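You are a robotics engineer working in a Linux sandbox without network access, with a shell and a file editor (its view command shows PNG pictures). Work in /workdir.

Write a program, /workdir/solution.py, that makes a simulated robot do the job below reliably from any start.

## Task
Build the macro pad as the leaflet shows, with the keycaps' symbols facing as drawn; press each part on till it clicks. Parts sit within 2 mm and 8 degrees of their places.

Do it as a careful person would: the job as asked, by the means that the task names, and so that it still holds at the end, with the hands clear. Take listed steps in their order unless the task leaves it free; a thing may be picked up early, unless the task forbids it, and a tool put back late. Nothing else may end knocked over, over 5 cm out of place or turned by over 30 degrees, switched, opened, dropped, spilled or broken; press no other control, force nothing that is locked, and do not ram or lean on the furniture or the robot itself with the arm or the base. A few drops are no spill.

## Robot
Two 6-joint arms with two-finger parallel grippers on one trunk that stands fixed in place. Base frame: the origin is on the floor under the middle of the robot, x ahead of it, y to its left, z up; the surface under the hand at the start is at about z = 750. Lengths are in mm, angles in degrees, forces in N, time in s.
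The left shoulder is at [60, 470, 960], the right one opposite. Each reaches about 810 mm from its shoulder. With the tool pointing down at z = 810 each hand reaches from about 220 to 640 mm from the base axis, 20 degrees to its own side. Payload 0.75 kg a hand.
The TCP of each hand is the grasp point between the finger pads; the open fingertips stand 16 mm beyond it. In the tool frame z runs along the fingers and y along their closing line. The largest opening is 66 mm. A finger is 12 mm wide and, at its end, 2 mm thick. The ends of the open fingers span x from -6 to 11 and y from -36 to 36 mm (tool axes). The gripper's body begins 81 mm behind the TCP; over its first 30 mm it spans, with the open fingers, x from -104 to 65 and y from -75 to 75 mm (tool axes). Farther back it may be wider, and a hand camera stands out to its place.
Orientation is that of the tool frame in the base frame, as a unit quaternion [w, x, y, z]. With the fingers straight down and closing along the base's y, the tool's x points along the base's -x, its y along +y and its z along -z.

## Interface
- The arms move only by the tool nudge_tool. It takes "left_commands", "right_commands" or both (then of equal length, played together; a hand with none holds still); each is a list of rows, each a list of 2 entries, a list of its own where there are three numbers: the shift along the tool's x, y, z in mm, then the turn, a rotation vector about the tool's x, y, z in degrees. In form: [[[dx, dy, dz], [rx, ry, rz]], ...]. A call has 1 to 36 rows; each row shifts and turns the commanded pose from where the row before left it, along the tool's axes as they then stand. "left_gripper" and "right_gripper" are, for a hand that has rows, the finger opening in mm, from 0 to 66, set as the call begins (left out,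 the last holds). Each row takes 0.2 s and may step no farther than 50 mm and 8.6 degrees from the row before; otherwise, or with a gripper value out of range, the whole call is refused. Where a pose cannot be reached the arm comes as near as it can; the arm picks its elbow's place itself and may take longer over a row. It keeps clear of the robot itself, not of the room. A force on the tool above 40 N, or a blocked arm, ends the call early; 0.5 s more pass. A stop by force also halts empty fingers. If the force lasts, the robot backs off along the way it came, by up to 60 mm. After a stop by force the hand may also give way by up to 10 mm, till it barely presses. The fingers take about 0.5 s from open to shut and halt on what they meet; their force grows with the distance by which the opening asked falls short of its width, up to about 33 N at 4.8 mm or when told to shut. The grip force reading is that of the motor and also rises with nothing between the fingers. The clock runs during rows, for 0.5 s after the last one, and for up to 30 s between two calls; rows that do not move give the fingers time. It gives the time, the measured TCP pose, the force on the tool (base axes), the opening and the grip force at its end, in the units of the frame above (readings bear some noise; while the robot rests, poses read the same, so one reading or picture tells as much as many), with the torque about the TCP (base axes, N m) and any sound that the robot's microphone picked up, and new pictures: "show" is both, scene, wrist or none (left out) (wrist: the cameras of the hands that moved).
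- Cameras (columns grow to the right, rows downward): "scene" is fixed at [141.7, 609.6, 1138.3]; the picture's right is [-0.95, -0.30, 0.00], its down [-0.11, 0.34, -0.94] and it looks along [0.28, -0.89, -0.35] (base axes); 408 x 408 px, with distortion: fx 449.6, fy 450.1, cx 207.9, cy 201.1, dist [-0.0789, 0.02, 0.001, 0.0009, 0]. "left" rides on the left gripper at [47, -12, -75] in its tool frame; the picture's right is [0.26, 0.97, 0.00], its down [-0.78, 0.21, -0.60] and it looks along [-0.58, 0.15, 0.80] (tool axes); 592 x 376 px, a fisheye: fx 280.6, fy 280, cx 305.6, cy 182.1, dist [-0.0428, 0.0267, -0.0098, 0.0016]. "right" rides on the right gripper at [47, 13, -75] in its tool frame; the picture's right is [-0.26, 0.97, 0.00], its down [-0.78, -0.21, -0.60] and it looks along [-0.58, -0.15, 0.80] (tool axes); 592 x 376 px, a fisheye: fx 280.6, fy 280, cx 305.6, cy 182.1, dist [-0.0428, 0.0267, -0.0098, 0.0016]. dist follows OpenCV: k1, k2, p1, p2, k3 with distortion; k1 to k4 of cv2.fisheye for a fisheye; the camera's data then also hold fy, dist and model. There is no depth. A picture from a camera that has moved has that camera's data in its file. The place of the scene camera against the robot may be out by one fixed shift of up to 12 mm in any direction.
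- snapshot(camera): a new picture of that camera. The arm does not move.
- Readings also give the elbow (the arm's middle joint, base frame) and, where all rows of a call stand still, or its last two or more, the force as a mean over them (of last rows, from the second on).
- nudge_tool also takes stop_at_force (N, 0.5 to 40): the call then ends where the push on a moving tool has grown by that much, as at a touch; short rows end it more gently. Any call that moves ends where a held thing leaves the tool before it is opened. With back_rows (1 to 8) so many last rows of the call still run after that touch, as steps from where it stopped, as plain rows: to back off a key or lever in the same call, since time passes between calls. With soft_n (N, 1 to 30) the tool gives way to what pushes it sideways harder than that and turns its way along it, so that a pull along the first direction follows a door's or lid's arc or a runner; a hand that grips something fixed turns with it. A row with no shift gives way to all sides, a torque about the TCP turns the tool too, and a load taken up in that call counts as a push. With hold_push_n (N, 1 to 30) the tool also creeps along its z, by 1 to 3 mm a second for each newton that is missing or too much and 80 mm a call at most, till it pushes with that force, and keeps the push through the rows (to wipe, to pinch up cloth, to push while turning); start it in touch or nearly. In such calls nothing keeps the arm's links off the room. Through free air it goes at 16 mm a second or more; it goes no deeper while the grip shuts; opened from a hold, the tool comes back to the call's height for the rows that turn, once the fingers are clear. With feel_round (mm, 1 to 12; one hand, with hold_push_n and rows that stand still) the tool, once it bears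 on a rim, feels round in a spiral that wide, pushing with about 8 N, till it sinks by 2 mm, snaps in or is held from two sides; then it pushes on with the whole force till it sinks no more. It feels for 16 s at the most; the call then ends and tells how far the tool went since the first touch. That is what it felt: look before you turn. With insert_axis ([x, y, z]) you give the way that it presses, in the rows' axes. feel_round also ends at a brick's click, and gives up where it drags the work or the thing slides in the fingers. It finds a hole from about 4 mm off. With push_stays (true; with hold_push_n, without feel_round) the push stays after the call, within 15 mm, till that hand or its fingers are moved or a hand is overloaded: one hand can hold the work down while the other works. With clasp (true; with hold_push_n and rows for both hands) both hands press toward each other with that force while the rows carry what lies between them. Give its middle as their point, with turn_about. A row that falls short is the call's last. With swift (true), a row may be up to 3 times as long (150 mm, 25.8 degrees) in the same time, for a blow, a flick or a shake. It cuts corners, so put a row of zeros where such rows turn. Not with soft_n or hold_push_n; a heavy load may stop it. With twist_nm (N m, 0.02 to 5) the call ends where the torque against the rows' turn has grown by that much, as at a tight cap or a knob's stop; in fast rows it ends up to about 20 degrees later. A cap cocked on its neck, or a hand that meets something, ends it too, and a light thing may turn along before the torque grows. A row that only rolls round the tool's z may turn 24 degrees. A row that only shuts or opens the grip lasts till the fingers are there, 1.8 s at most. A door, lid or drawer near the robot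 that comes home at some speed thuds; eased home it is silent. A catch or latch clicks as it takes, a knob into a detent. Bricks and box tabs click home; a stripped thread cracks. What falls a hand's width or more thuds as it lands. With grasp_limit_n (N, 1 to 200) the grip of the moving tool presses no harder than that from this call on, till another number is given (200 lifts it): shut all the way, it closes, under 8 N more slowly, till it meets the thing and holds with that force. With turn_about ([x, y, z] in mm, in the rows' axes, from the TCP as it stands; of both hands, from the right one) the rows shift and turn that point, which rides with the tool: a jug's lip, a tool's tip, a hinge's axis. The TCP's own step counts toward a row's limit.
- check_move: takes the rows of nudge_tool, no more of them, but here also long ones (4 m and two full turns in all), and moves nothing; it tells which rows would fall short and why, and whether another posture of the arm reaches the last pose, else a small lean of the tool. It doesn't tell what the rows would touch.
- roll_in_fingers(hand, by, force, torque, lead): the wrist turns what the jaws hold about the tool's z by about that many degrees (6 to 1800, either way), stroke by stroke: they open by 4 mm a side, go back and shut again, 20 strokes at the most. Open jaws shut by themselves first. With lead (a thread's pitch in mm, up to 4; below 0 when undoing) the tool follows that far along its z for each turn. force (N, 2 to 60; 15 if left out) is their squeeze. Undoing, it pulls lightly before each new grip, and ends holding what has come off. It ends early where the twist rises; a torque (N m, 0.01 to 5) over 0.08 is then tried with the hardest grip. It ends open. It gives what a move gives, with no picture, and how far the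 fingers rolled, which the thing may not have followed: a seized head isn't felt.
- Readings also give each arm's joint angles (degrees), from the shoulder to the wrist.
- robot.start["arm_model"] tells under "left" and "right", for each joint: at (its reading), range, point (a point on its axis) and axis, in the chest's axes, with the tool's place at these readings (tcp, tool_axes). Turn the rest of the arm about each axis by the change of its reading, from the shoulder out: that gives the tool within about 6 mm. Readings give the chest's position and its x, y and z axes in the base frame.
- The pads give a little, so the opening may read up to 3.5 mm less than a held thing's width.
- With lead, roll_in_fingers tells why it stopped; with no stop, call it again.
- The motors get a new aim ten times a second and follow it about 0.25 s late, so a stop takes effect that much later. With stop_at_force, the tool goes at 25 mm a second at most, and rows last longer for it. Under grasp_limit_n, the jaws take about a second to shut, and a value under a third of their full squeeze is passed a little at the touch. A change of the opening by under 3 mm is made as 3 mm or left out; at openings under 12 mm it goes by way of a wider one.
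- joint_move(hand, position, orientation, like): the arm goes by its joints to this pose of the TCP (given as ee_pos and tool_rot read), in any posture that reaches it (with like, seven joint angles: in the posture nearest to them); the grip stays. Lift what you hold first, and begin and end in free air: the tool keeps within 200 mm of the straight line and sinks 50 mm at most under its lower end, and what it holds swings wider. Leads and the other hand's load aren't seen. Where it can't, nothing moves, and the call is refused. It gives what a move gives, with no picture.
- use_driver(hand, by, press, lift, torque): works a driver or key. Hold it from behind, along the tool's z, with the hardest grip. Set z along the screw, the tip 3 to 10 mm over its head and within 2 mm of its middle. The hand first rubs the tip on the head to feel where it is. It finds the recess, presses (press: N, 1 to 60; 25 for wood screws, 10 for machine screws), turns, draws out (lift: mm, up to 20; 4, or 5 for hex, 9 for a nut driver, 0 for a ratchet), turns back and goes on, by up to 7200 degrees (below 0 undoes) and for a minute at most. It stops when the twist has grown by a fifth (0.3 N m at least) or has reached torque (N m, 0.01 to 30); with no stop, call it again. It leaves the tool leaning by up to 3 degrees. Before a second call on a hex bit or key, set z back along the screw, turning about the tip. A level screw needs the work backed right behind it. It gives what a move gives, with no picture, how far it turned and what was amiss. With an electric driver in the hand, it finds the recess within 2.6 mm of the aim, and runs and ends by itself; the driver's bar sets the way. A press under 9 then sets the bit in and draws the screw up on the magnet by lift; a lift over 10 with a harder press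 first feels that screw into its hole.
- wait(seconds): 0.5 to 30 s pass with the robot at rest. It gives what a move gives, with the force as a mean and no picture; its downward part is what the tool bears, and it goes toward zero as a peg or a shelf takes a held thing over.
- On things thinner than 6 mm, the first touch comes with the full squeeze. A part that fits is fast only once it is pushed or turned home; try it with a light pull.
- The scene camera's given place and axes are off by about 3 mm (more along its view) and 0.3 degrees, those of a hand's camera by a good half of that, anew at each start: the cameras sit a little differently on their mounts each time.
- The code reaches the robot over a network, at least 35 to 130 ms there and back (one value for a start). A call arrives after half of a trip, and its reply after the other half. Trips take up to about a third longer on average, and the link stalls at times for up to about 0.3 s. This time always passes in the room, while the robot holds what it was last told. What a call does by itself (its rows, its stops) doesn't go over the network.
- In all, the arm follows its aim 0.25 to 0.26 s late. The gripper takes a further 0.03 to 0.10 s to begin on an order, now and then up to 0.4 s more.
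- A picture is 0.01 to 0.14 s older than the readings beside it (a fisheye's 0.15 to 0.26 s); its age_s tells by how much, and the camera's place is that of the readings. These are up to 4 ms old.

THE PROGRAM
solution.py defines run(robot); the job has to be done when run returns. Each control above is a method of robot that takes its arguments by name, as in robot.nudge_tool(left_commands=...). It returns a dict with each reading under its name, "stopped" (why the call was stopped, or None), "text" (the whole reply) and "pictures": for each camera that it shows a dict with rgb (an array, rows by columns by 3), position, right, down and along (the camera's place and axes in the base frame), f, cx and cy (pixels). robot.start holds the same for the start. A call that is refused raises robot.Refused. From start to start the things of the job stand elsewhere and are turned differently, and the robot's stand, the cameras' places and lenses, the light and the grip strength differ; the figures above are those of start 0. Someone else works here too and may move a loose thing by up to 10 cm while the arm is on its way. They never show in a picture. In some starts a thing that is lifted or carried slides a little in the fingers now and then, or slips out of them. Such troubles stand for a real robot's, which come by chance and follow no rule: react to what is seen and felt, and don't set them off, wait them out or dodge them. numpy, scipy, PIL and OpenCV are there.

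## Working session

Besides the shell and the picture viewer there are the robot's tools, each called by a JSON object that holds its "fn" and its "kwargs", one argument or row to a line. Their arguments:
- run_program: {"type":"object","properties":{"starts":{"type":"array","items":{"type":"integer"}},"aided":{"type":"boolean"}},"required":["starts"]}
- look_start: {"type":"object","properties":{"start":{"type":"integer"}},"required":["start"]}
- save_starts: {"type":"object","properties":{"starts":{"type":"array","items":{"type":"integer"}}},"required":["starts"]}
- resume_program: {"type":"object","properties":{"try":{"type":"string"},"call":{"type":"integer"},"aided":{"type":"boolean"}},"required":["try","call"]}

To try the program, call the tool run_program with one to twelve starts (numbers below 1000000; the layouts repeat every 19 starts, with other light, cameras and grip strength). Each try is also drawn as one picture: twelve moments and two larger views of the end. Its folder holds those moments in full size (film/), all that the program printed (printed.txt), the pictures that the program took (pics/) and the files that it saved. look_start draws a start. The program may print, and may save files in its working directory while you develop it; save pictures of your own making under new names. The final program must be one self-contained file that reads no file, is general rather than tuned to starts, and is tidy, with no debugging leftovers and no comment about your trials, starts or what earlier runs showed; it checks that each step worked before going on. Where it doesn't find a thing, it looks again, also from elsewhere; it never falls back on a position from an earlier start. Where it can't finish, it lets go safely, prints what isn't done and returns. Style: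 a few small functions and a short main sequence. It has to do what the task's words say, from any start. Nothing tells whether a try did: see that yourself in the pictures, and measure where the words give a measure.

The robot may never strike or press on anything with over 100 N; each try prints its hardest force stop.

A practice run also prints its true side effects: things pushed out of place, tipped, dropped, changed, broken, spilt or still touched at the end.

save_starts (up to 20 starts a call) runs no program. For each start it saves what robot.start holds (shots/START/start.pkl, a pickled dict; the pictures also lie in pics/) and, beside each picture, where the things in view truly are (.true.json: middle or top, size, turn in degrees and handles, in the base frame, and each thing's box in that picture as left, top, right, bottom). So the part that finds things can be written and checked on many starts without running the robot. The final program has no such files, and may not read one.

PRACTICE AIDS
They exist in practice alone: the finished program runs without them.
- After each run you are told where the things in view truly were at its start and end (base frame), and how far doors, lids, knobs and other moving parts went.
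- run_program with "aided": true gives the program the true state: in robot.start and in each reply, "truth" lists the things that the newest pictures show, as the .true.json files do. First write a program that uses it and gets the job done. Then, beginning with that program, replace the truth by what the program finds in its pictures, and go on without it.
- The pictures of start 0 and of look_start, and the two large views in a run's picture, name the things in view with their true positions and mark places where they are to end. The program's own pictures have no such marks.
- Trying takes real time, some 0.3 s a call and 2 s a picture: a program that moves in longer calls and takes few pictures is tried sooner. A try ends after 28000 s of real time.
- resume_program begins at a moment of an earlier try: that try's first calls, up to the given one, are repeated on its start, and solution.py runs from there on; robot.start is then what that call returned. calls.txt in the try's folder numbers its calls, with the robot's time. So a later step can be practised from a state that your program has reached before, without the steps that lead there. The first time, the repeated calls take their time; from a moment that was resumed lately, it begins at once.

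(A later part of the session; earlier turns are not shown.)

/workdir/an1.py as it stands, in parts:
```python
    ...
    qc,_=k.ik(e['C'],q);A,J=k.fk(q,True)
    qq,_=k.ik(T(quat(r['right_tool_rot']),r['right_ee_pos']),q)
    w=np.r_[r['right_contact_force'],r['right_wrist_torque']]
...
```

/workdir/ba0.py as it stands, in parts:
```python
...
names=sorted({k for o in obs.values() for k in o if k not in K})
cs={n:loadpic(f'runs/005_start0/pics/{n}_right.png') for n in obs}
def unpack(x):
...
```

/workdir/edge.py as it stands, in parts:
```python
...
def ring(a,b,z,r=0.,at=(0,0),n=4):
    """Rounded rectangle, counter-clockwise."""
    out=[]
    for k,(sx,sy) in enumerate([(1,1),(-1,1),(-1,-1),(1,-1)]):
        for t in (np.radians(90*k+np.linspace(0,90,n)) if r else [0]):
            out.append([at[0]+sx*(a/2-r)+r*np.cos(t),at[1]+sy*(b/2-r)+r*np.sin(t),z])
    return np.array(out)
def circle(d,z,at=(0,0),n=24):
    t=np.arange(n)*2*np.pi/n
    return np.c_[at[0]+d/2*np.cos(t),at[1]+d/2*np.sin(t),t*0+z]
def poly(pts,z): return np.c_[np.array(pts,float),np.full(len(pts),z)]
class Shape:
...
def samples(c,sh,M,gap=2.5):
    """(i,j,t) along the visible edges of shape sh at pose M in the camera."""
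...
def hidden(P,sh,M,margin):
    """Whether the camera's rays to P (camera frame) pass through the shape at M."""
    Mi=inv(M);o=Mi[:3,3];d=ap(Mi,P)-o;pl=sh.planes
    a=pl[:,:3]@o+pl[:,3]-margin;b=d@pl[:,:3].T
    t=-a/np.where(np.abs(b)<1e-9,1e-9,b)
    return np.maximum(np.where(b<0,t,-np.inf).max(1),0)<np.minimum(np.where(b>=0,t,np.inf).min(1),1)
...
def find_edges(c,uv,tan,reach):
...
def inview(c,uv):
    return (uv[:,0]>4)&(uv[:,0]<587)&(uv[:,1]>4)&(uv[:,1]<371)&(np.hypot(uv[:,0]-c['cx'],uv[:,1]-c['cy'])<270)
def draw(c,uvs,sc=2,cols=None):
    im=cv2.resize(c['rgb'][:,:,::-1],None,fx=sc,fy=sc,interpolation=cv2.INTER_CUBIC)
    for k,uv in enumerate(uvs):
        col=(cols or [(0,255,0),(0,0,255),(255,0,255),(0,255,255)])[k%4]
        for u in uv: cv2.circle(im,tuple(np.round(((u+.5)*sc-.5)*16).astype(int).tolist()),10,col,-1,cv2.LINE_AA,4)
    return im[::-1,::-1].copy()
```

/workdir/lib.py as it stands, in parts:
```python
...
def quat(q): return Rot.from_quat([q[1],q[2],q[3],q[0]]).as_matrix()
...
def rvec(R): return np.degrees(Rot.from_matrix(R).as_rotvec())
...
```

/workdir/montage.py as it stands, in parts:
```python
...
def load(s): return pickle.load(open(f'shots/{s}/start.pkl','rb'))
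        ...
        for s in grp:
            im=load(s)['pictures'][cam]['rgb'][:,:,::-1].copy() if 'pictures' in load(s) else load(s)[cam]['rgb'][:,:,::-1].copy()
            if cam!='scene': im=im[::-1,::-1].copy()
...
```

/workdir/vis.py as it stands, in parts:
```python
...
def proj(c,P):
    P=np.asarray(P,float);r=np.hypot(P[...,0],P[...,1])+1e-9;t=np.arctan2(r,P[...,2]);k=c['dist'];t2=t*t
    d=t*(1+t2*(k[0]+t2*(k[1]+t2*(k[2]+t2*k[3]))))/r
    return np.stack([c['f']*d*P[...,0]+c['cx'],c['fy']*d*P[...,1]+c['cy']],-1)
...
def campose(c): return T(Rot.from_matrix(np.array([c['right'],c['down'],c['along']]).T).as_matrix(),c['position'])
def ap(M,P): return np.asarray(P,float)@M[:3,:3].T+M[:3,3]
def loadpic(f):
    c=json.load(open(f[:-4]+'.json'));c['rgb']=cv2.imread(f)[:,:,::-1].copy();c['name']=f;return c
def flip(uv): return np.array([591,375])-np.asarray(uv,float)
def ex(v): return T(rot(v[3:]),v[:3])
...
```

View /workdir/v/a.png

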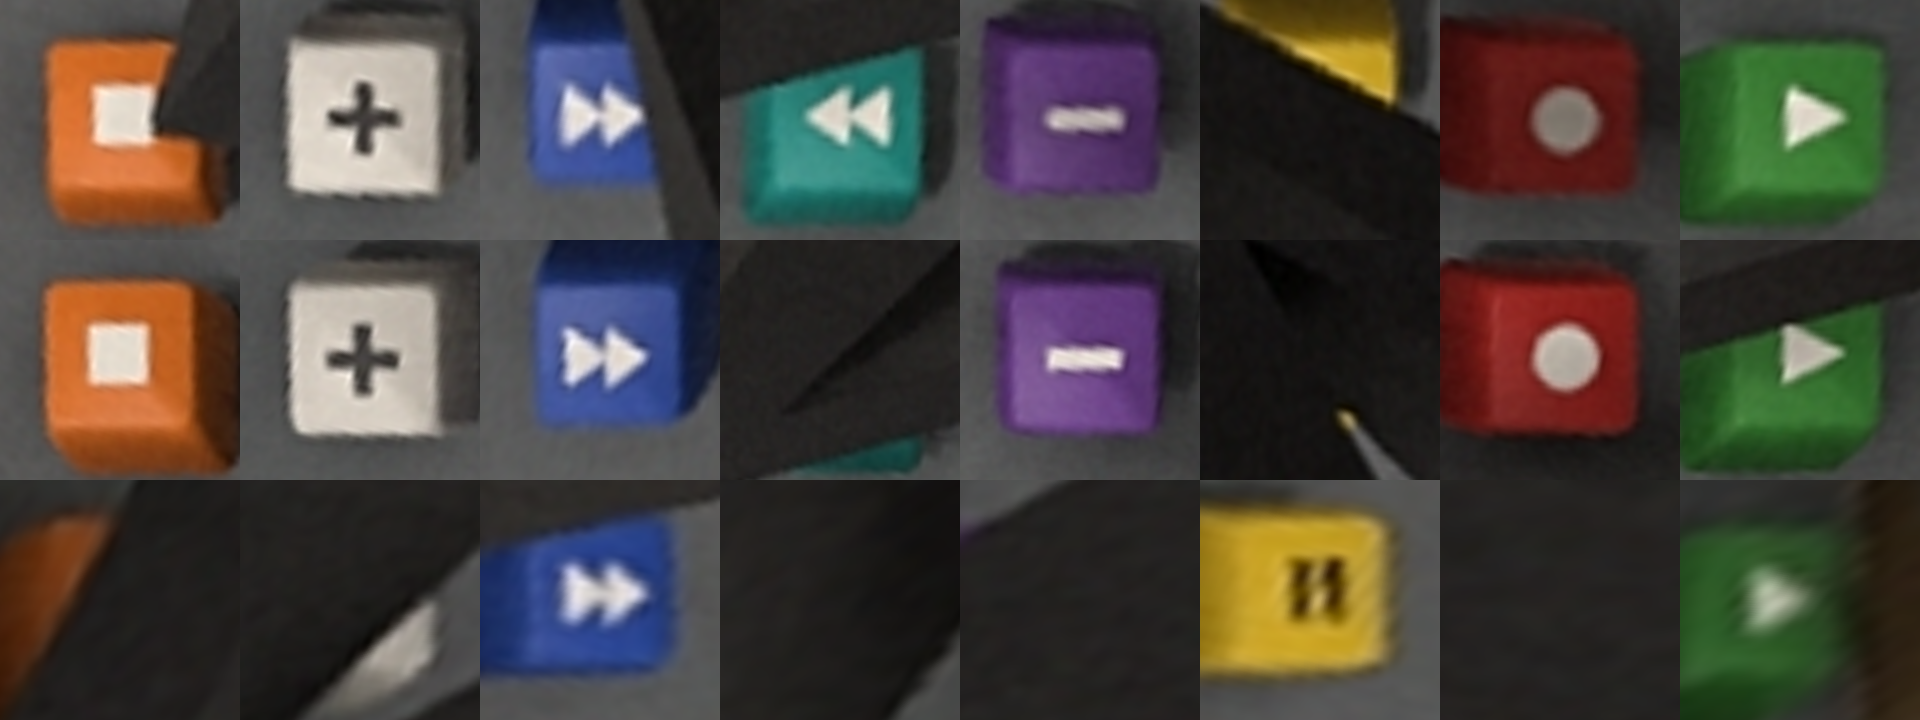

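```bash
cd /workdir; cat > g1.py <<'E'
from edge import *
ims=[]
for n in ['011','006','007','009']:
    c=loadpic(f'runs/005_start0/pics/{n}_right.png')
    im=(255*(c['rgb'][::-1,::-1,::-1]/255.)**.5).astype(np.uint8)
    im=cv2.resize(im[0:300,80:480],None,fx=2.4,fy=2.4,interpolation=cv2.INTER_CUBIC)
    for x in range(100,480,50):
        cv2.putText(im,str(x),(int((x-80+.5)*2.4)-10,712),0,.45,(0,255,255),1)
        for y in range(0,300,50): cv2.drawMarker(im,(int((x-80+.5)*2.4),int((y+.5)*2.4)),(0,255,255),0,6)
    ims.append(im)
cv2.imwrite('v/a.png',np.vstack([np.hstack(ims[:2]),np.hstack(ims[2:])]))
L=pickle.load(open('runs/005_start0/log.pkl','rb'))
for e in L:
    r=e['rep'];h=e['h']
    if h in r['pictures']:
        X=T(quat(r[h+'_tool_rot']),r[h+'_ee_pos']);M=inv(X)@campose(r['pictures'][h]);print(h,r[h+'_opening'],M[:3,3],M[:3,:3].T.ravel().round(3))
E
python3 g1.py
```

```text
right 65.9 [ 47.69  12.66 -75.03] [-0.26  0.97 -0.   -0.78 -0.21 -0.6  -0.58 -0.15  0.8 ]
right 65.9 [ 47.48  12.64 -75.25] [-0.26  0.97 -0.   -0.78 -0.21 -0.6  -0.58 -0.15  0.8 ]
right 30.0 [ 47.73  12.39 -75.21] [-0.26  0.97 -0.   -0.78 -0.21 -0.6  -0.58 -0.15  0.8 ]
right 17.9 [ 47.55  12.87 -75.03] [-0.26  0.97 -0.   -0.78 -0.21 -0.59 -0.57 -0.15  0.8 ]
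right 0.0 [ 47.42  12.55 -75.26] [-0.26  0.97 -0.   -0.78 -0.21 -0.6  -0.58 -0.15  0.8 ]
right 65.5 [ 47.77  12.49 -75.08] [-0.26  0.97 -0.   -0.78 -0.21 -0.6  -0.58 -0.15  0.8 ]
right 65.5 [ 47.96  12.88 -75.31] [-0.26  0.97 -0.   -0.78 -0.21 -0.6  -0.58 -0.15  0.8 ]
right 65.5 [ 47.51  12.63 -75.32] [-0.26  0.97 -0.   -0.78 -0.21 -0.59 -0.57 -0.15  0.8 ]
right 65.5 [ 47.68  12.63 -75.27] [-0.26  0.97 -0.   -0.78 -0.21 -0.59 -0.58 -0.15  0.8 ]
right 65.5 [ 47.84  12.64 -75.51] [-0.26  0.97 -0.   -0.78 -0.21 -0.6  -0.58 -0.15  0.8 ]
right 65.5 [ 47.68  12.64 -74.96] [-0.26  0.97 -0.   -0.78 -0.21 -0.6  -0.58 -0.15  0.8 ]
right 65.5 [ 47.67  12.36 -75.07] [-0.26  0.97 -0.   -0.78 -0.21 -0.6  -0.58 -0.15  0.8 ]
right 65.5 [ 47.65  12.62 -75.33] [-0.26  0.97 -0.   -0.78 -0.21 -0.6  -0.58 -0.15  0.8 ]
right 65.5 [ 46.71  13.06 -75.29] [-0.26  0.97  0.   -0.78 -0.21 -0.6  -0.58 -0.15  0.8 ]
right 65.5 [ 46.91  12.97 -75.04] [-0.26  0.97  0.   -0.77 -0.21 -0.6  -0.58 -0.15  0.8 ]
right 65.5 [ 47.04  13.11 -75.37] [-0.26  0.97 -0.   -0.77 -0.21 -0.6  -0.58 -0.15  0.8 ]
right 65.5 [ 47.02  12.85 -75.46] [-0.26  0.97  0.   -0.78 -0.2  -0.6  -0.58 -0.15  0.8 ]
right 65.5 [ 46.92  13.23 -75.73] [-0.26  0.97 -0.   -0.77 -0.21 -0.6  -0.58 -0.15  0.8 ]
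left 65.9 [ 47.22 -11.96 -75.42] [ 0.25  0.97  0.   -0.78  0.2  -0.6  -0.58  0.15  0.8 ]
left 30.0 [ 47.25 -12.16 -75.79] [ 0.26  0.97 -0.   -0.78  0.2  -0.6  -0.58  0.15  0.8 ]
left 17.9 [ 46.95 -11.91 -75.49] [ 0.26  0.97 -0.   -0.78  0.2  -0.6  -0.58  0.15  0.8 ]
left 0.0 [ 47.1  -11.88 -75.82] [ 0.25  0.97 -0.   -0.78  0.2  -0.6  -0.58  0.15  0.8 ]
left 65.9 [ 47.15 -11.99 -75.77] [ 0.25  0.97  0.   -0.78  0.2  -0.6  -0.58  0.15  0.8 ]
left 65.9 [ 47.31 -11.9  -75.85] [ 0.25  0.97  0.   -0.78  0.2  -0.6  -0.58  0.15  0.8 ]
left 65.9 [ 47.29 -11.92 -75.35] [ 0.25  0.97  0.   -0.78  0.2  -0.6  -0.58  0.15  0.8 ]
left 65.9 [ 47.47 -11.89 -75.73] [ 0.26  0.97 -0.   -0.78  0.2  -0.6  -0.58  0.15  0.8 ]
```

View /workdir/v/a.png

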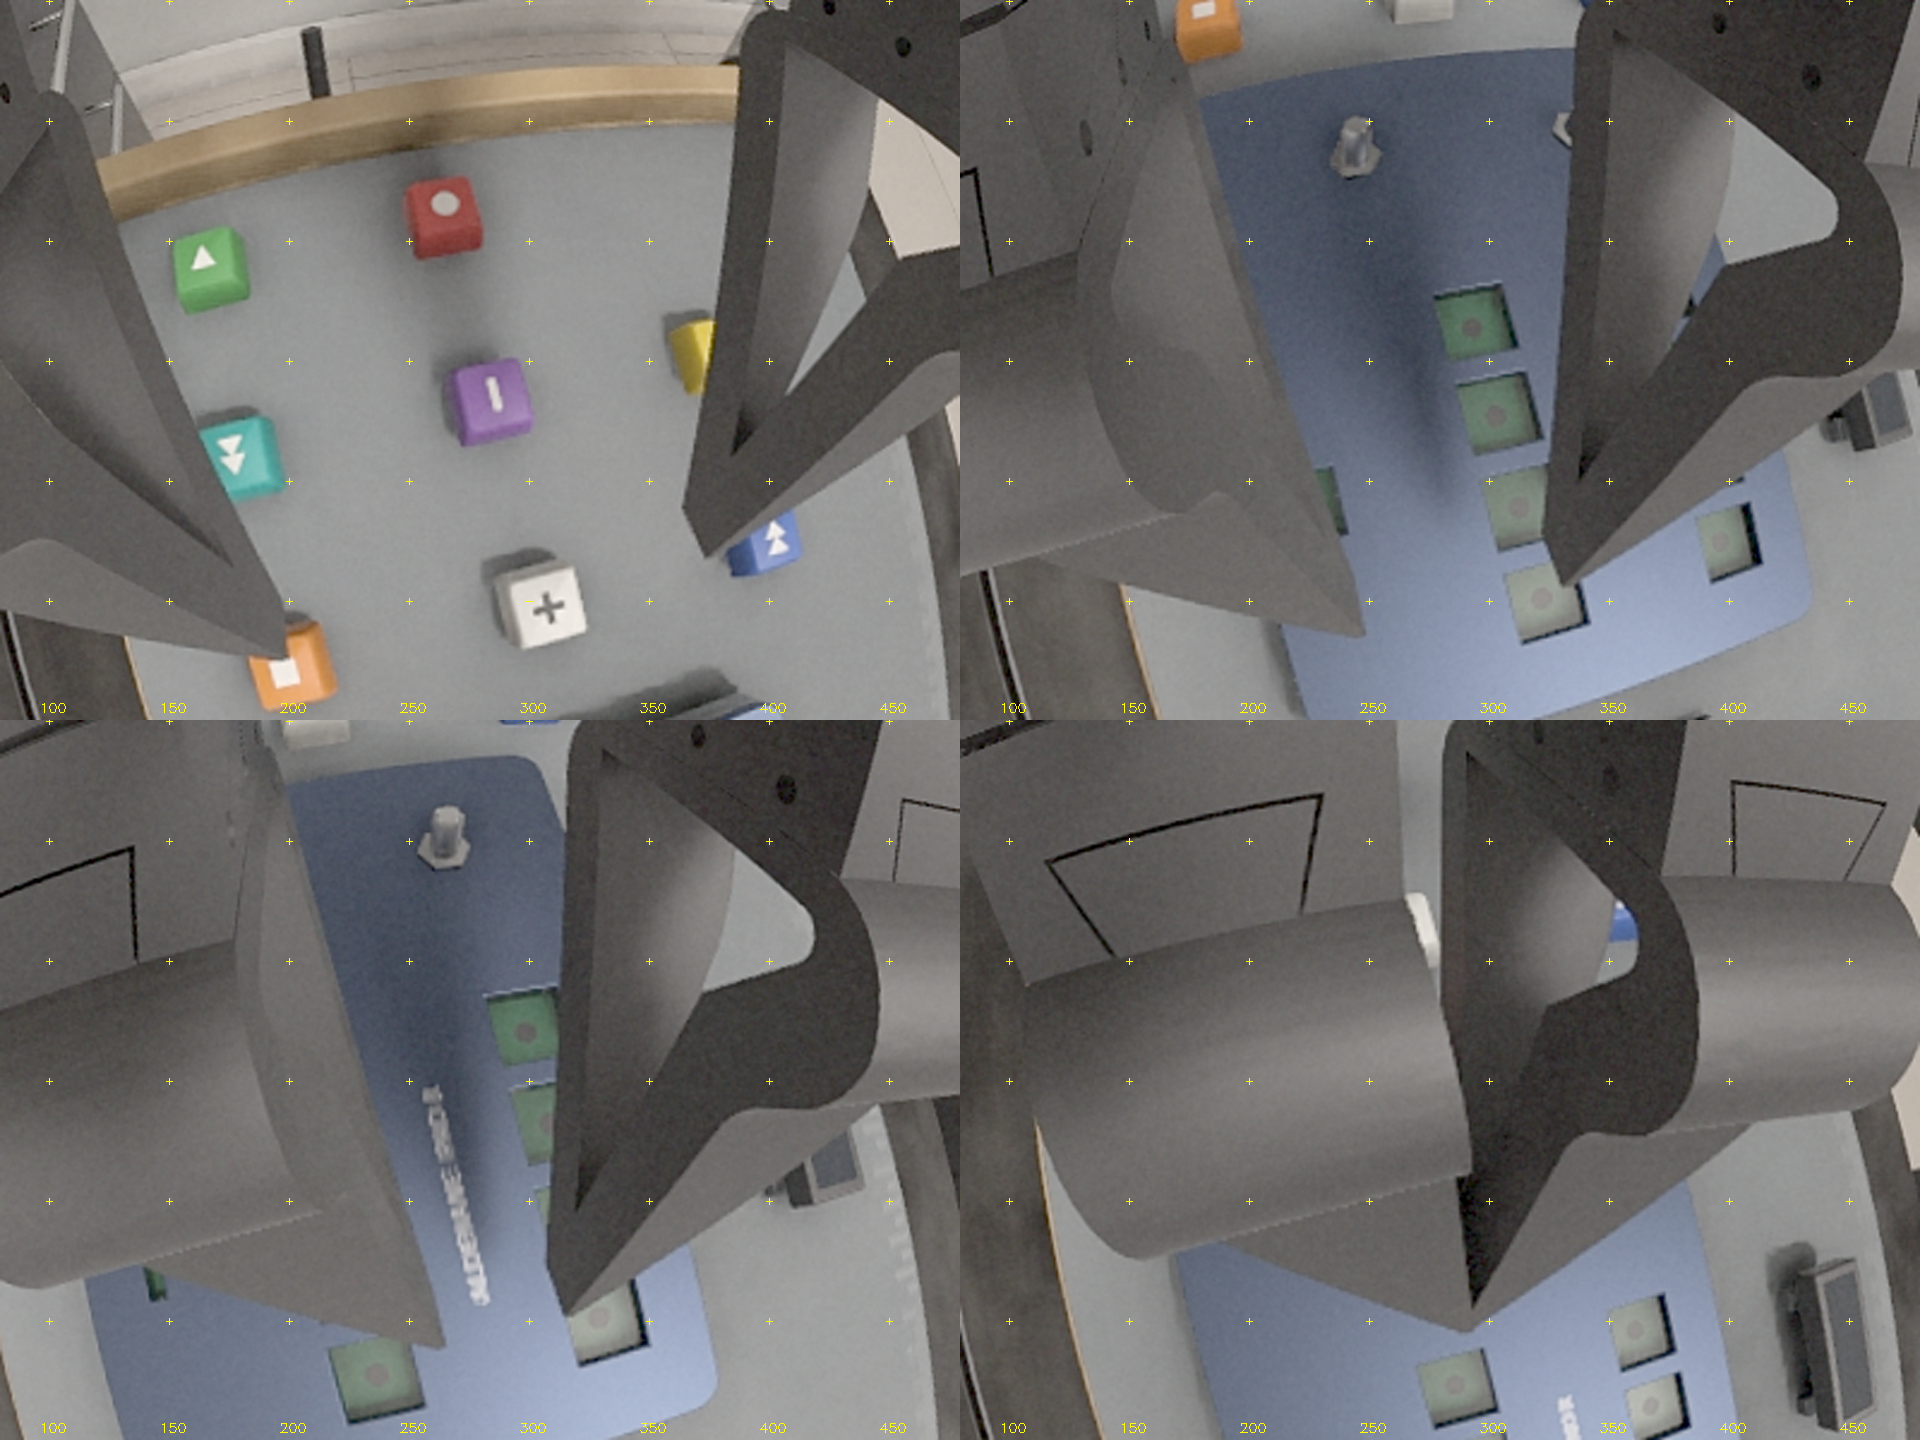

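```bash
cd /workdir; cat > g2.py <<'E'
from edge import *
from scipy.optimize import least_squares
c=loadpic('runs/005_start0/pics/011_right.png')
def mount(h):
    s=1 if h=='right' else -1
    R=np.array([[-.257*s,.966,0],[-.777,-.206*s,-.596],[-.576,-.153*s,.803]]).T
    return T(Rot.from_matrix(R).as_matrix(),[47,12.5*s,-75.3])
M=inv(mount('right'))
for name,sg,o in [('A1',-1,{65.5:(364,212),30:(322,221.5),17.9:(307.5,226)}),('A2',-1,{65.5:(374,231.5),30:(332,243),17.9:(316,247)}),
  ('B2',1,{65.5:(199,274),30:(247,264),17.9:(264.5,261),0:(291,254)}),('B1',1,{65.5:(198,253),30:(244,246)}),
  ('Atop',-1,{65.5:(392,8),30:(342,5),17.9:(320,5),0:(286,8)}),('Aapex',-1,{65.5:(385,189),30:(338,199),17.9:(320,204)}),('Ash',-1,{30:(404,160),17.9:(379,168),0:(336,174)}),
  ('Bsh',1,{65.5:(100,225),30:(186,204),0:(292,187)}),('Aback',-1,{30:(441,157),17.9:(418,162),0:(366,172)}),('Bouter',1,{17.9:(108,228),0:(186,217)}),('Aouter',-1,{17.9:(433,166),0:(407,168)})]:
    r=least_squares(lambda x:np.concatenate([proj(c,ap(M,x+[0,sg*g/2,0]))-flip(u) for g,u in o.items()]),[0,0,0.])
    print(name,r.x,np.abs(r.fun).max())
ims=[]
for h in ['right','left']:
  row=[]
  for s in range(10):
    c=pickle.load(open(f'shots/{s}/start.pkl','rb'))['pictures'][h]
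    im=(255*(c['rgb'][::-1,::-1,::-1]/255.)**.5).astype(np.uint8)
    a=[im[190:250,350:400],im[235:295,165:215]] if h=='right' else [im[195:255,175:225],im[240:300,355:405]]
    row.append(cv2.resize(np.vstack(a),None,fx=3.8,fy=3.8,interpolation=cv2.INTER_CUBIC))
  ims.append(np.hstack(row))
cv2.imwrite('v/a.png',np.vstack(ims))
E
python3 g2.py
```

```text
A1 [-1.49  0.06 16.03] 0.6056972336650688
A2 [ 7.73 -0.56 16.57] 0.3018795940437258
B2 [ 9.15  0.72 13.86] 0.8320907994853997
B1 [-0.7   0.82 18.15] 1.1865297854111532
Atop [-24.79  -7.02 -55.81] 1.8629003859292368
Aapex [ 2.18 -1.72 -3.17] 0.6797164089639693
Ash [ 18.42  -4.44 -37.63] 1.8785223166246965
Bsh [ 21.36   5.24 -41.46] 6.586169200929078
Aback [ 25.66  -5.05 -46.32] 2.3153140821775935
Bouter [ 31.24  18.35 -53.27] 2.7618481661276917
Aouter [ 12.42 -28.72 -25.88] 1.814992409167104
```

View /workdir/v/a.png

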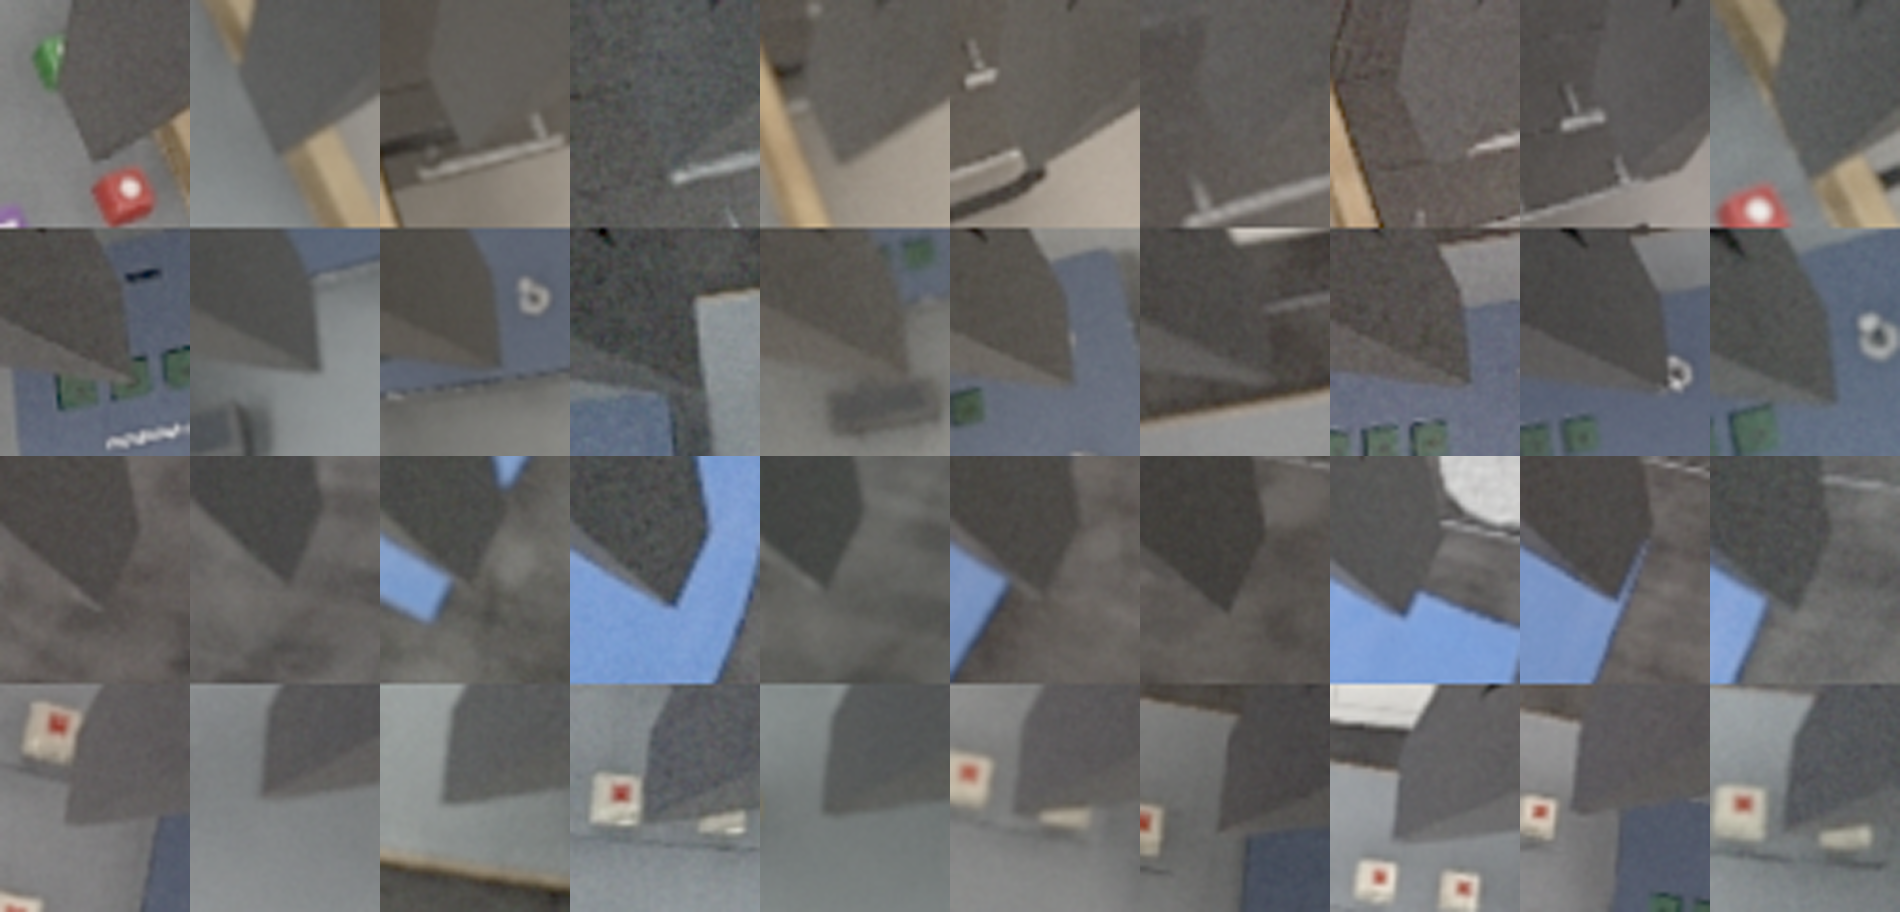

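```bash
cd /workdir; cat > ba1.py <<'E'
from edge import *
from scipy.optimize import least_squares
import sys
def mount(h):
    s=1 if h=='right' else -1
    R=np.array([[-.257*s,.966,0],[-.777,-.206*s,-.596],[-.576,-.153*s,.803]]).T
    return T(Rot.from_matrix(R).as_matrix(),[47,12.5*s,-75.3])
FING=np.array([[-1.5,0,16],[8,0,16],[-1.5,2,16],[8,2,16],[-26,6,-57],[-26,30,-57],[19,4,-38],[29,5,-50],[32,20,-54],[30,38,-52],[0,36,-40],[30,5,-80],[30,40,-80],[-26,40,-80],[-26,6,-80]])
FS=[Shape([FING*[1,s,1]]) for s in (1,-1)]
P0=dict(pl=114,pw=150,pr=5,hb=6.3,hf=-37,hy=23.3,hs=14.6,sx=42.3,sy=23.4,sa=4,sb=13.5,px=395,py=-89.5,pz=777,
  shx1=23,shx2=-30,shy=-48,shd=6,shh=16,
  cb=18,ct=14.5,ch=11.3,cr=1.5,cv=1.0,cy=0,sq=6,ci=6.8,ml=7.5,mw=2.1,pll=7.2,plw=1.7,
  t1=2.2,t2=-4,t3=3.2,ff1=4,ff2=-4.4,ff3=3,pa1=2.7,pa2=.8,pa3=3.1,
  wf=15.6,wz=767.5,wm=15,wmz=771,wt=12.5,wtz=773.5,wr=7,wr2=7,
  gx=309,gy=60,gd=19,gh=18,vx=310,vy=115,vd=30,vh=18,dx=295.4,dy=-70.7,dz=776,da=16,db=45,dh=9,dsa=11,dsb=40)
try: P0.update(pickle.load(open('P1.pkl','rb')))
except Exception: pass
CAPS=dict(orange=[447,-203],white=[387,-203],blue=[327,-203],teal=[447,-252],purple=[387,-252],yellow=[327,-252],red=[387,-301],green=[447,-301])
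def world(p):
    class o: pass
    o.__dict__; g=type('g',(),p)
    out={}
    at=lambda *a:T(np.eye(3),a)
    holes=[ring(g.hs,g.hs,0,at=(x,g.hy+19.05*(k-1.5))) for x in (g.hb,g.hf) for k in range(4)]
    out['pad']=(Shape([ring(g.pl,g.pw,-1.5,g.pr),ring(g.pl,g.pw,-15,g.pr)],[ring(g.pl,g.pw,0,g.pr),ring(g.sa,g.sb,0,at=(g.sx,g.sy))]+holes,False),at(g.px,g.py,g.pz))
    for i,x in enumerate((g.shx1,g.shx2)):
        out[f'shaft{i}']=(Shape([circle(g.shd,2),circle(g.shd,g.shh-1),circle(g.shd-2,g.shh)]),at(g.px+x,g.py+g.shy,g.pz))
    h=g.ch;a,b=g.pll/2,g.plw/2;m=(g.ff1+g.ff2)/2
    ff=[(g.ff3,g.ff1),(-g.ff3,g.ff1),(0,m)],[(g.ff3,m),(-g.ff3,m),(0,g.ff2)]
    sym=dict(orange=[ring(g.sq,g.sq,h)],red=[circle(g.ci,h,n=16)],purple=[ring(g.mw,g.ml,h)],
      white=[poly([(a,b),(b,b),(b,a),(-b,a),(-b,b),(-a,b),(-a,-b),(-b,-b),(-b,-a),(b,-a),(b,-b),(a,-b)],h)],
      green=[poly([(g.t3,g.t1),(-g.t3,g.t1),(0,g.t2)],h)],blue=[poly(f,h) for f in ff],teal=[poly(f,h)*[1,-1,1] for f in ff],
      yellow=[ring(2*g.pa3,g.pa1-g.pa2,h,at=(0,s*(g.pa1+g.pa2)/2)) for s in (1,-1)])
    for k,v in CAPS.items():
        out[k]=(Shape([ring(g.cb,g.cb,0,g.cr),ring(g.cb,g.cb,g.cv,g.cr),ring(g.ct,g.ct,h,g.cr)],sym[k]),at(v[0],v[1]+g.cy,758))
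    sw=Shape([ring(g.wf,g.wf,g.wz-758),ring(g.wf,g.wf,g.wz-759),ring(g.wm,g.wm,g.wmz-758),ring(g.wt,g.wt,g.wtz-758)],[ring(g.wr,g.wr2,g.wtz-758)])
    for i in range(8): out[f'sw{i}']=(sw,at(435-60*(i//4),125.5-35*(i%4),758))
    out['gold']=(Shape([circle(g.gd,0),circle(g.gd,g.gh-.7),circle(g.gd-1.4,g.gh)]),at(g.gx,g.gy,758))
    out['silver']=(Shape([circle(g.vd,0),circle(g.vd,g.vh-.7),circle(g.vd-1.4,g.vh)]),at(g.vx,g.vy,758))
    out['disp']=(Shape([ring(g.da,g.db,0),ring(g.da,g.db,-g.dh)],[ring(g.dsa,g.dsb,0)]),at(g.dx,g.dy,g.dz))
    return out
def measure(c,W,wd,reach):
    Wi=inv(W);Ms={k:Wi@X for k,(sh,X) in wd.items()};out=[]
    Mi=inv(mount(c['h']))
    occ=[(None,FS[i],Mi@T(np.eye(3),[0,s*c['open']/2,0]),2.0) for i,s in enumerate((1,-1))]+[(k,wd[k][0],Ms[k],.7) for k in wd]
    for k,(sh,X) in wd.items():
        M=Ms[k]
        if np.linalg.norm(M[:3,3])>260 or M[2,3]<20: continue
        i,j,t=samples(c,sh,M)
        V=ap(M,sh.V);P=V[i]+(V[j]-V[i])*t[:,None];uv=proj(c,P);ok=inview(c,uv)
        if not ok.any(): continue
        for k2,s2,M2,mg in occ:
            if k2!=k and not(k2=='pad' and k[:2]=='sh'): ok[ok]=~hidden(P[ok],s2,M2,mg)
        if k[:2]=='sh': ok&=(sh.V[i,2]+(sh.V[j,2]-sh.V[i,2])*t>4)
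        if ok.sum()<5: continue
        i,j,t,P,uv=i[ok],j[ok],t[ok],P[ok],uv[ok]
        tan=proj(c,P+(V[j]-V[i])*.01)-uv;tan/=np.linalg.norm(tan,axis=1)[:,None]
        q,n,s=find_edges(c,uv,tan,reach);ok=s>3
        out.append((k,i[ok],j[ok],t[ok],q[ok],n[ok],np.minimum(s[ok]/12,1)))
    return out
def resid(c,W,wd,ms,pts=False):
    Wi=inv(W);r=[];U=[]
    for k,i,j,t,q,n,w in ms:
        sh,X=wd[k];V=ap(Wi@X,sh.V);uv=proj(c,V[i]+(V[j]-V[i])*t[:,None]);r.append(((uv-q)*n).sum(1)*w);U.append(uv)
    return np.vstack(U) if pts else np.concatenate(r)
def track(c,W,wd,reaches=(14,10,7,5,3,2)):
    for reach in reaches:
        ms=measure(c,W,wd,reach)
        r=least_squares(lambda x:resid(c,W@ex(x),wd,ms),np.zeros(6),loss='cauchy',f_scale=reach/5,max_nfev=15);W=W@ex(r.x)
    return W,np.mean(np.abs(r.fun)<.6),ms
if __name__=='__main__':
    L=pickle.load(open('runs/005_start0/log.pkl','rb'));cs=[]
    for e in L:
        r=e['rep'];h=e['h']
        if h in r['pictures']:
            c=r['pictures'][h];c['h']=h;c['open']=r[h+'_opening'];c['X']=T(quat(r[h+'_tool_rot']),r[h+'_ee_pos']);cs.append(c)
    wd=world(P0);rng=np.random.default_rng(0)
    try: Ws=pickle.load(open('W1.pkl','rb'))
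    except Exception:
        Ws=[]
        for n,c in enumerate(cs):
            best=None
            for tr in range(12):
                d=np.r_[0,0,4,2,1,-.5] if c['h']=='right' else np.zeros(6)
                if tr: d=d+rng.normal(0,1,6)*[3,3,3,2,2,1]
                X=c['X'].copy();X[:3,:3]=rot(d[3:])@X[:3,:3];X[:3,3]+=d[:3]
                W,q,ms=track(c,X@mount(c['h']),wd)
                if best is None or q>best[1]: best=(W,q)
                if q>.6: break
            Ws.append(best[0]);print(n,best[1],tr)
        pickle.dump(Ws,open('W1.pkl','wb'))
    names=list(P0)
    for it in range(int(sys.argv[1])):
        wd=world(P0);MS=[]
        for n,c in enumerate(cs):
            Ws[n],q,ms=track(c,Ws[n],wd,(3,2));MS.append(ms)
        x0=np.array([P0[k] for k in names],float);H=np.eye(len(names))*2.;b=np.zeros(len(names))
        wds=[world({**P0,k:P0[k]+.01}) for k in names];tot=[]
        for n,c in enumerate(cs):
            r=resid(c,Ws[n],wd,MS[n]);w=1/(1+(r/.5)**2);tot.append(np.mean(np.abs(r)<.6))
            if tot[-1]<.5: continue
            A=np.array([(resid(c,Ws[n],w2,MS[n])-r)/.01 for w2 in wds]).T
            B=np.array([(resid(c,Ws[n]@ex(v*.01),wd,MS[n])-r)/.01 for v in np.eye(6)]).T
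            A=A-B@np.linalg.solve(B.T@(B*w[:,None]),B.T@(A*w[:,None]))
            H+=A.T@(A*w[:,None]);b+=A.T@(r*w)
        x=x0-1.5*np.linalg.solve(H,b);P0=dict(zip(names,x));print(np.round(tot,2))
    print({k:round(float(v),2) for k,v in P0.items()})
    pickle.dump(P0,open('P1.pkl','wb'));pickle.dump(Ws,open('W1.pkl','wb'))
    wd=world(P0)
    for n,c in enumerate(cs):
        Ws[n],q,ms=track(c,Ws[n],wd,(2,));X=Ws[n]@inv(mount(c['h']))
        print(n,c['h'],round(q,2),c['X'][:3,3],X[:3,3]-c['X'][:3,3],rvec(X[:3,:3]@c['X'][:3,:3].T))
        cv2.imwrite(f'v/ba{n}.png',draw(c,[resid(c,Ws[n],wd,ms,True)],3))
E
time python3 ba1.py 8
```

```text
0 0.8191881918819188 0
1 0.8265424912689173 0
2 0.7647058823529411 0
3 0.8181818181818182 0
4 0.8007448789571695 0
5 0.7987096774193548 0
6 0.6685499058380414 0
7 0.802784222737819 2
8 0.7417677642980935 0
9 0.702054794520548 0
10 0.7813211845102506 0
11 0.669971671388102 0
12 0.603448275862069 2
13 0.7982233502538071 0
14 0.7055771725032426 0
15 0.6168831168831169 0
16 0.6004140786749482 0
17 0.7392592592592593 0
18 0.6748091603053435 0
19 0.6591375770020534 1
20 0.7086092715231788 0
21 0.7718631178707225 0
22 0.7129186602870813 0
23 0.6860986547085202 0
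24 0.7028301886792453 0
25 0.7264150943396226 0
[0.82 0.83 0.77 0.81 0.8  0.8  0.66 0.8  0.74 0.69 0.78 0.67 0.61 0.8  0.71 0.6  0.59 0.73 0.66 0.67 0.7  0.78 0.72 0.67 0.7  0.74]
[0.92 0.89 0.84 0.86 0.79 0.85 0.89 0.94 0.81 0.58 0.84 0.83 0.61 0.91 0.76 0.53 0.62 0.84 0.84 0.82 0.82 0.89 0.71 0.61 0.83 0.82]
[0.95 0.93 0.9  0.9  0.83 0.86 0.9  0.96 0.79 0.59 0.87 0.84 0.62 0.93 0.79 0.54 0.66 0.84 0.87 0.87 0.89 0.9  0.69 0.61 0.89 0.87]
[0.96 0.92 0.92 0.92 0.85 0.88 0.92 0.95 0.78 0.62 0.87 0.85 0.69 0.93 0.8  0.55 0.64 0.83 0.87 0.88 0.89 0.9  0.75 0.68 0.89 0.9 ]
[0.97 0.93 0.93 0.93 0.86 0.89 0.92 0.95 0.8  0.64 0.87 0.86 0.67 0.94 0.81 0.55 0.64 0.83 0.88 0.89 0.91 0.9  0.74 0.7  0.89 0.89]
[0.97 0.94 0.92 0.96 0.88 0.91 0.94 0.95 0.84 0.66 0.87 0.86 0.67 0.94 0.81 0.57 0.63 0.87 0.87 0.89 0.91 0.92 0.74 0.72 0.87 0.88]
[0.97 0.94 0.92 0.95 0.92 0.93 0.94 0.94 0.86 0.66 0.87 0.86 0.67 0.93 0.81 0.56 0.61 0.88 0.87 0.88 0.91 0.93 0.72 0.72 0.86 0.88]
[0.97 0.95 0.93 0.96 0.91 0.93 0.94 0.94 0.86 0.65 0.87 0.87 0.67 0.94 0.81 0.55 0.58 0.88 0.86 0.88 0.91 0.93 0.71 0.72 0.86 0.88]
{'pl': 113.93, 'pw': 149.9, 'pr': 5.72, 'hb': 5.92, 'hf': -37.03, 'hy': 23.51, 'hs': 14.47, 'sx': 41.95, 'sy': 23.4, 'sa': 3.78, 'sb': 13.11, 'px': 395.03, 'py': -89.94, 'pz': 775.79, 'shx1': 21.98, 'shx2': -29.04, 'shy': -46.99, 'shd': 5.81, 'shh': 14.02, 'cb': 17.78, 'ct': 14.49, 'ch': 11.69, 'cr': 2.17, 'cv': 4.77, 'cy': 0.02, 'sq': 6.06, 'ci': 6.64, 'ml': 7.54, 'mw': 2.15, 'pll': 7.02, 'plw': 1.68, 't1': 2.64, 't2': -4.23, 't3': 3.3, 'ff1': 4.25, 'ff2': -4.29, 'ff3': 3.77, 'pa1': 2.67, 'pa2': 0.83, 'pa3': 3.05, 'wf': 15.19, 'wz': 766.68, 'wm': 15.41, 'wmz': 768.54, 'wt': 11.74, 'wtz': 773.6, 'wr': 6.37, 'wr2': 6.38, 'gx': 310.22, 'gy': 59.67, 'gd': 18.76, 'gh': 16.98, 'vx': 310.24, 'vy':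 114.82, 'vd': 28.72, 'vh': 17.43, 'dx': 297.05, 'dy': -70.04, 'dz': 774.27, 'da': 14.78, 'db': 44.97, 'dh': 10.95, 'dsa': 11.9, 'dsb': 39.95}
0 right 0.97 [401.2 -78.6 856.3] [1.05 1.62 3.37] [ 1.49  0.26 -1.03]
1 right 0.95 [401.8 -78.1 826.3] [1.09 1.77 3.11] [ 1.43  0.23 -1.18]
2 right 0.92 [419.1 -61.8 810.7] [0.8  1.99 3.28] [ 1.53  0.19 -1.1 ]
3 right 0.96 [377.9 -60.9 802.6] [1.16 2.26 3.14] [ 1.51  0.46 -1.21]
4 right 0.92 [ 399.6 -129.1  823.1] [1.62 1.5  2.86] [ 1.21 -0.1  -1.1 ]
5 right 0.93 [ 399.1 -158.3  812.5] [1.74 1.4  2.14] [ 1.24 -0.08 -1.21]
6 right 0.94 [ 399.1 -227.5  824.6] [2.42 0.51 1.42] [ 1.05 -0.22 -1.26]
7 right 0.94 [ 391.8 -245.4  804.9] [2.81 0.26 1.11] [ 0.94 -0.37 -1.36]
8 right 0.86 [308.3 -81.3 821.4] [1.27 2.71 3.05] [ 1.28  0.37 -1.23]
9 right 0.65 [306.  -80.6 802.5] [-1.53  3.36  4.69] [ 2.19  2.04 -0.81]
10 right 0.88 [401.4  -1.5 830.5] [0.22 1.94 3.81] [ 1.64  0.52 -0.94]
11 right 0.87 [379.   55.3 811.6] [-0.38  2.33  4.38] [ 1.68  0.72 -0.9 ]
12 right 0.66 [318.1  77.4 806.3] [-1.   -3.86  2.22] [ 9.56 -0.43 -0.71]
13 right 0.94 [398.8 -79.3 850.9] [-2.01  2.63  1.45] [ 1.66  0.47 -0.69]
14 right 0.81 [371.  -80.7 814.3] [-2.61  1.35 -0.09] [ 1.46  1.   -1.  ]
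15 right 0.57 [ 351.9 -149.4  793.8] [-1.06  2.4   1.96] [ 2.49  1.97 -1.58]
16 right 0.57 [292.4 -81.5 791.8] [-1.67  1.6  11.6 ] [ 1.81  6.43 -0.86]
17 right 0.88 [340.9 -81.3 851.2] [-1.7   3.55  2.17] [ 1.74  0.53 -0.84]
18 left 0.86 [401.3  71.  855.1] [0.88 2.39 5.02] [-1.1   2.18  3.99]
19 left 0.88 [380.7  52.9 805.6] [1.54 2.5  5.13] [-0.9   2.12  4.24]
20 left 0.9 [400.3 -58.5 851.1] [0.43 2.44 5.31] [-1.19  2.61  3.64]
21 left 0.93 [401.6 -67.7 816. ] [0.81 2.21 5.48] [-1.05  2.52  3.54]
22 left 0.71 [308.6  99.4 815.8] [-4.39  1.97  1.29] [ 0.36 -4.66  2.91]
23 left 0.74 [310.8  82.1 803.2] [-5.21  1.4  -3.3 ] [-2.01 -5.53  4.1 ]
24 left 0.87 [331.7  79.4 907.6] [6.29 5.85 4.44] [-0.94  4.01  3.36]
25 left 0.88 [331.1  79.7 906.5] [5.7  5.04 4.61] [-0.73  3.89  3.46]
real	0m27.681s
user	0m31.197s
sys	0m0.330s
```

```bash
cd /workdir; python3 -c "
import cv2,numpy as np
a=[cv2.imread(f'v/ba{n}.png') for n in (1,7,11,8)]
cv2.imwrite('v/a.png',np.vstack([np.hstack([a[0][100:1128,400:1300],a[1][100:1128,400:1300]]),np.hstack([a[2][200:1128,400:1300],a[3][200:1128,200:1100]])]))"
```

```text
(no output)
```

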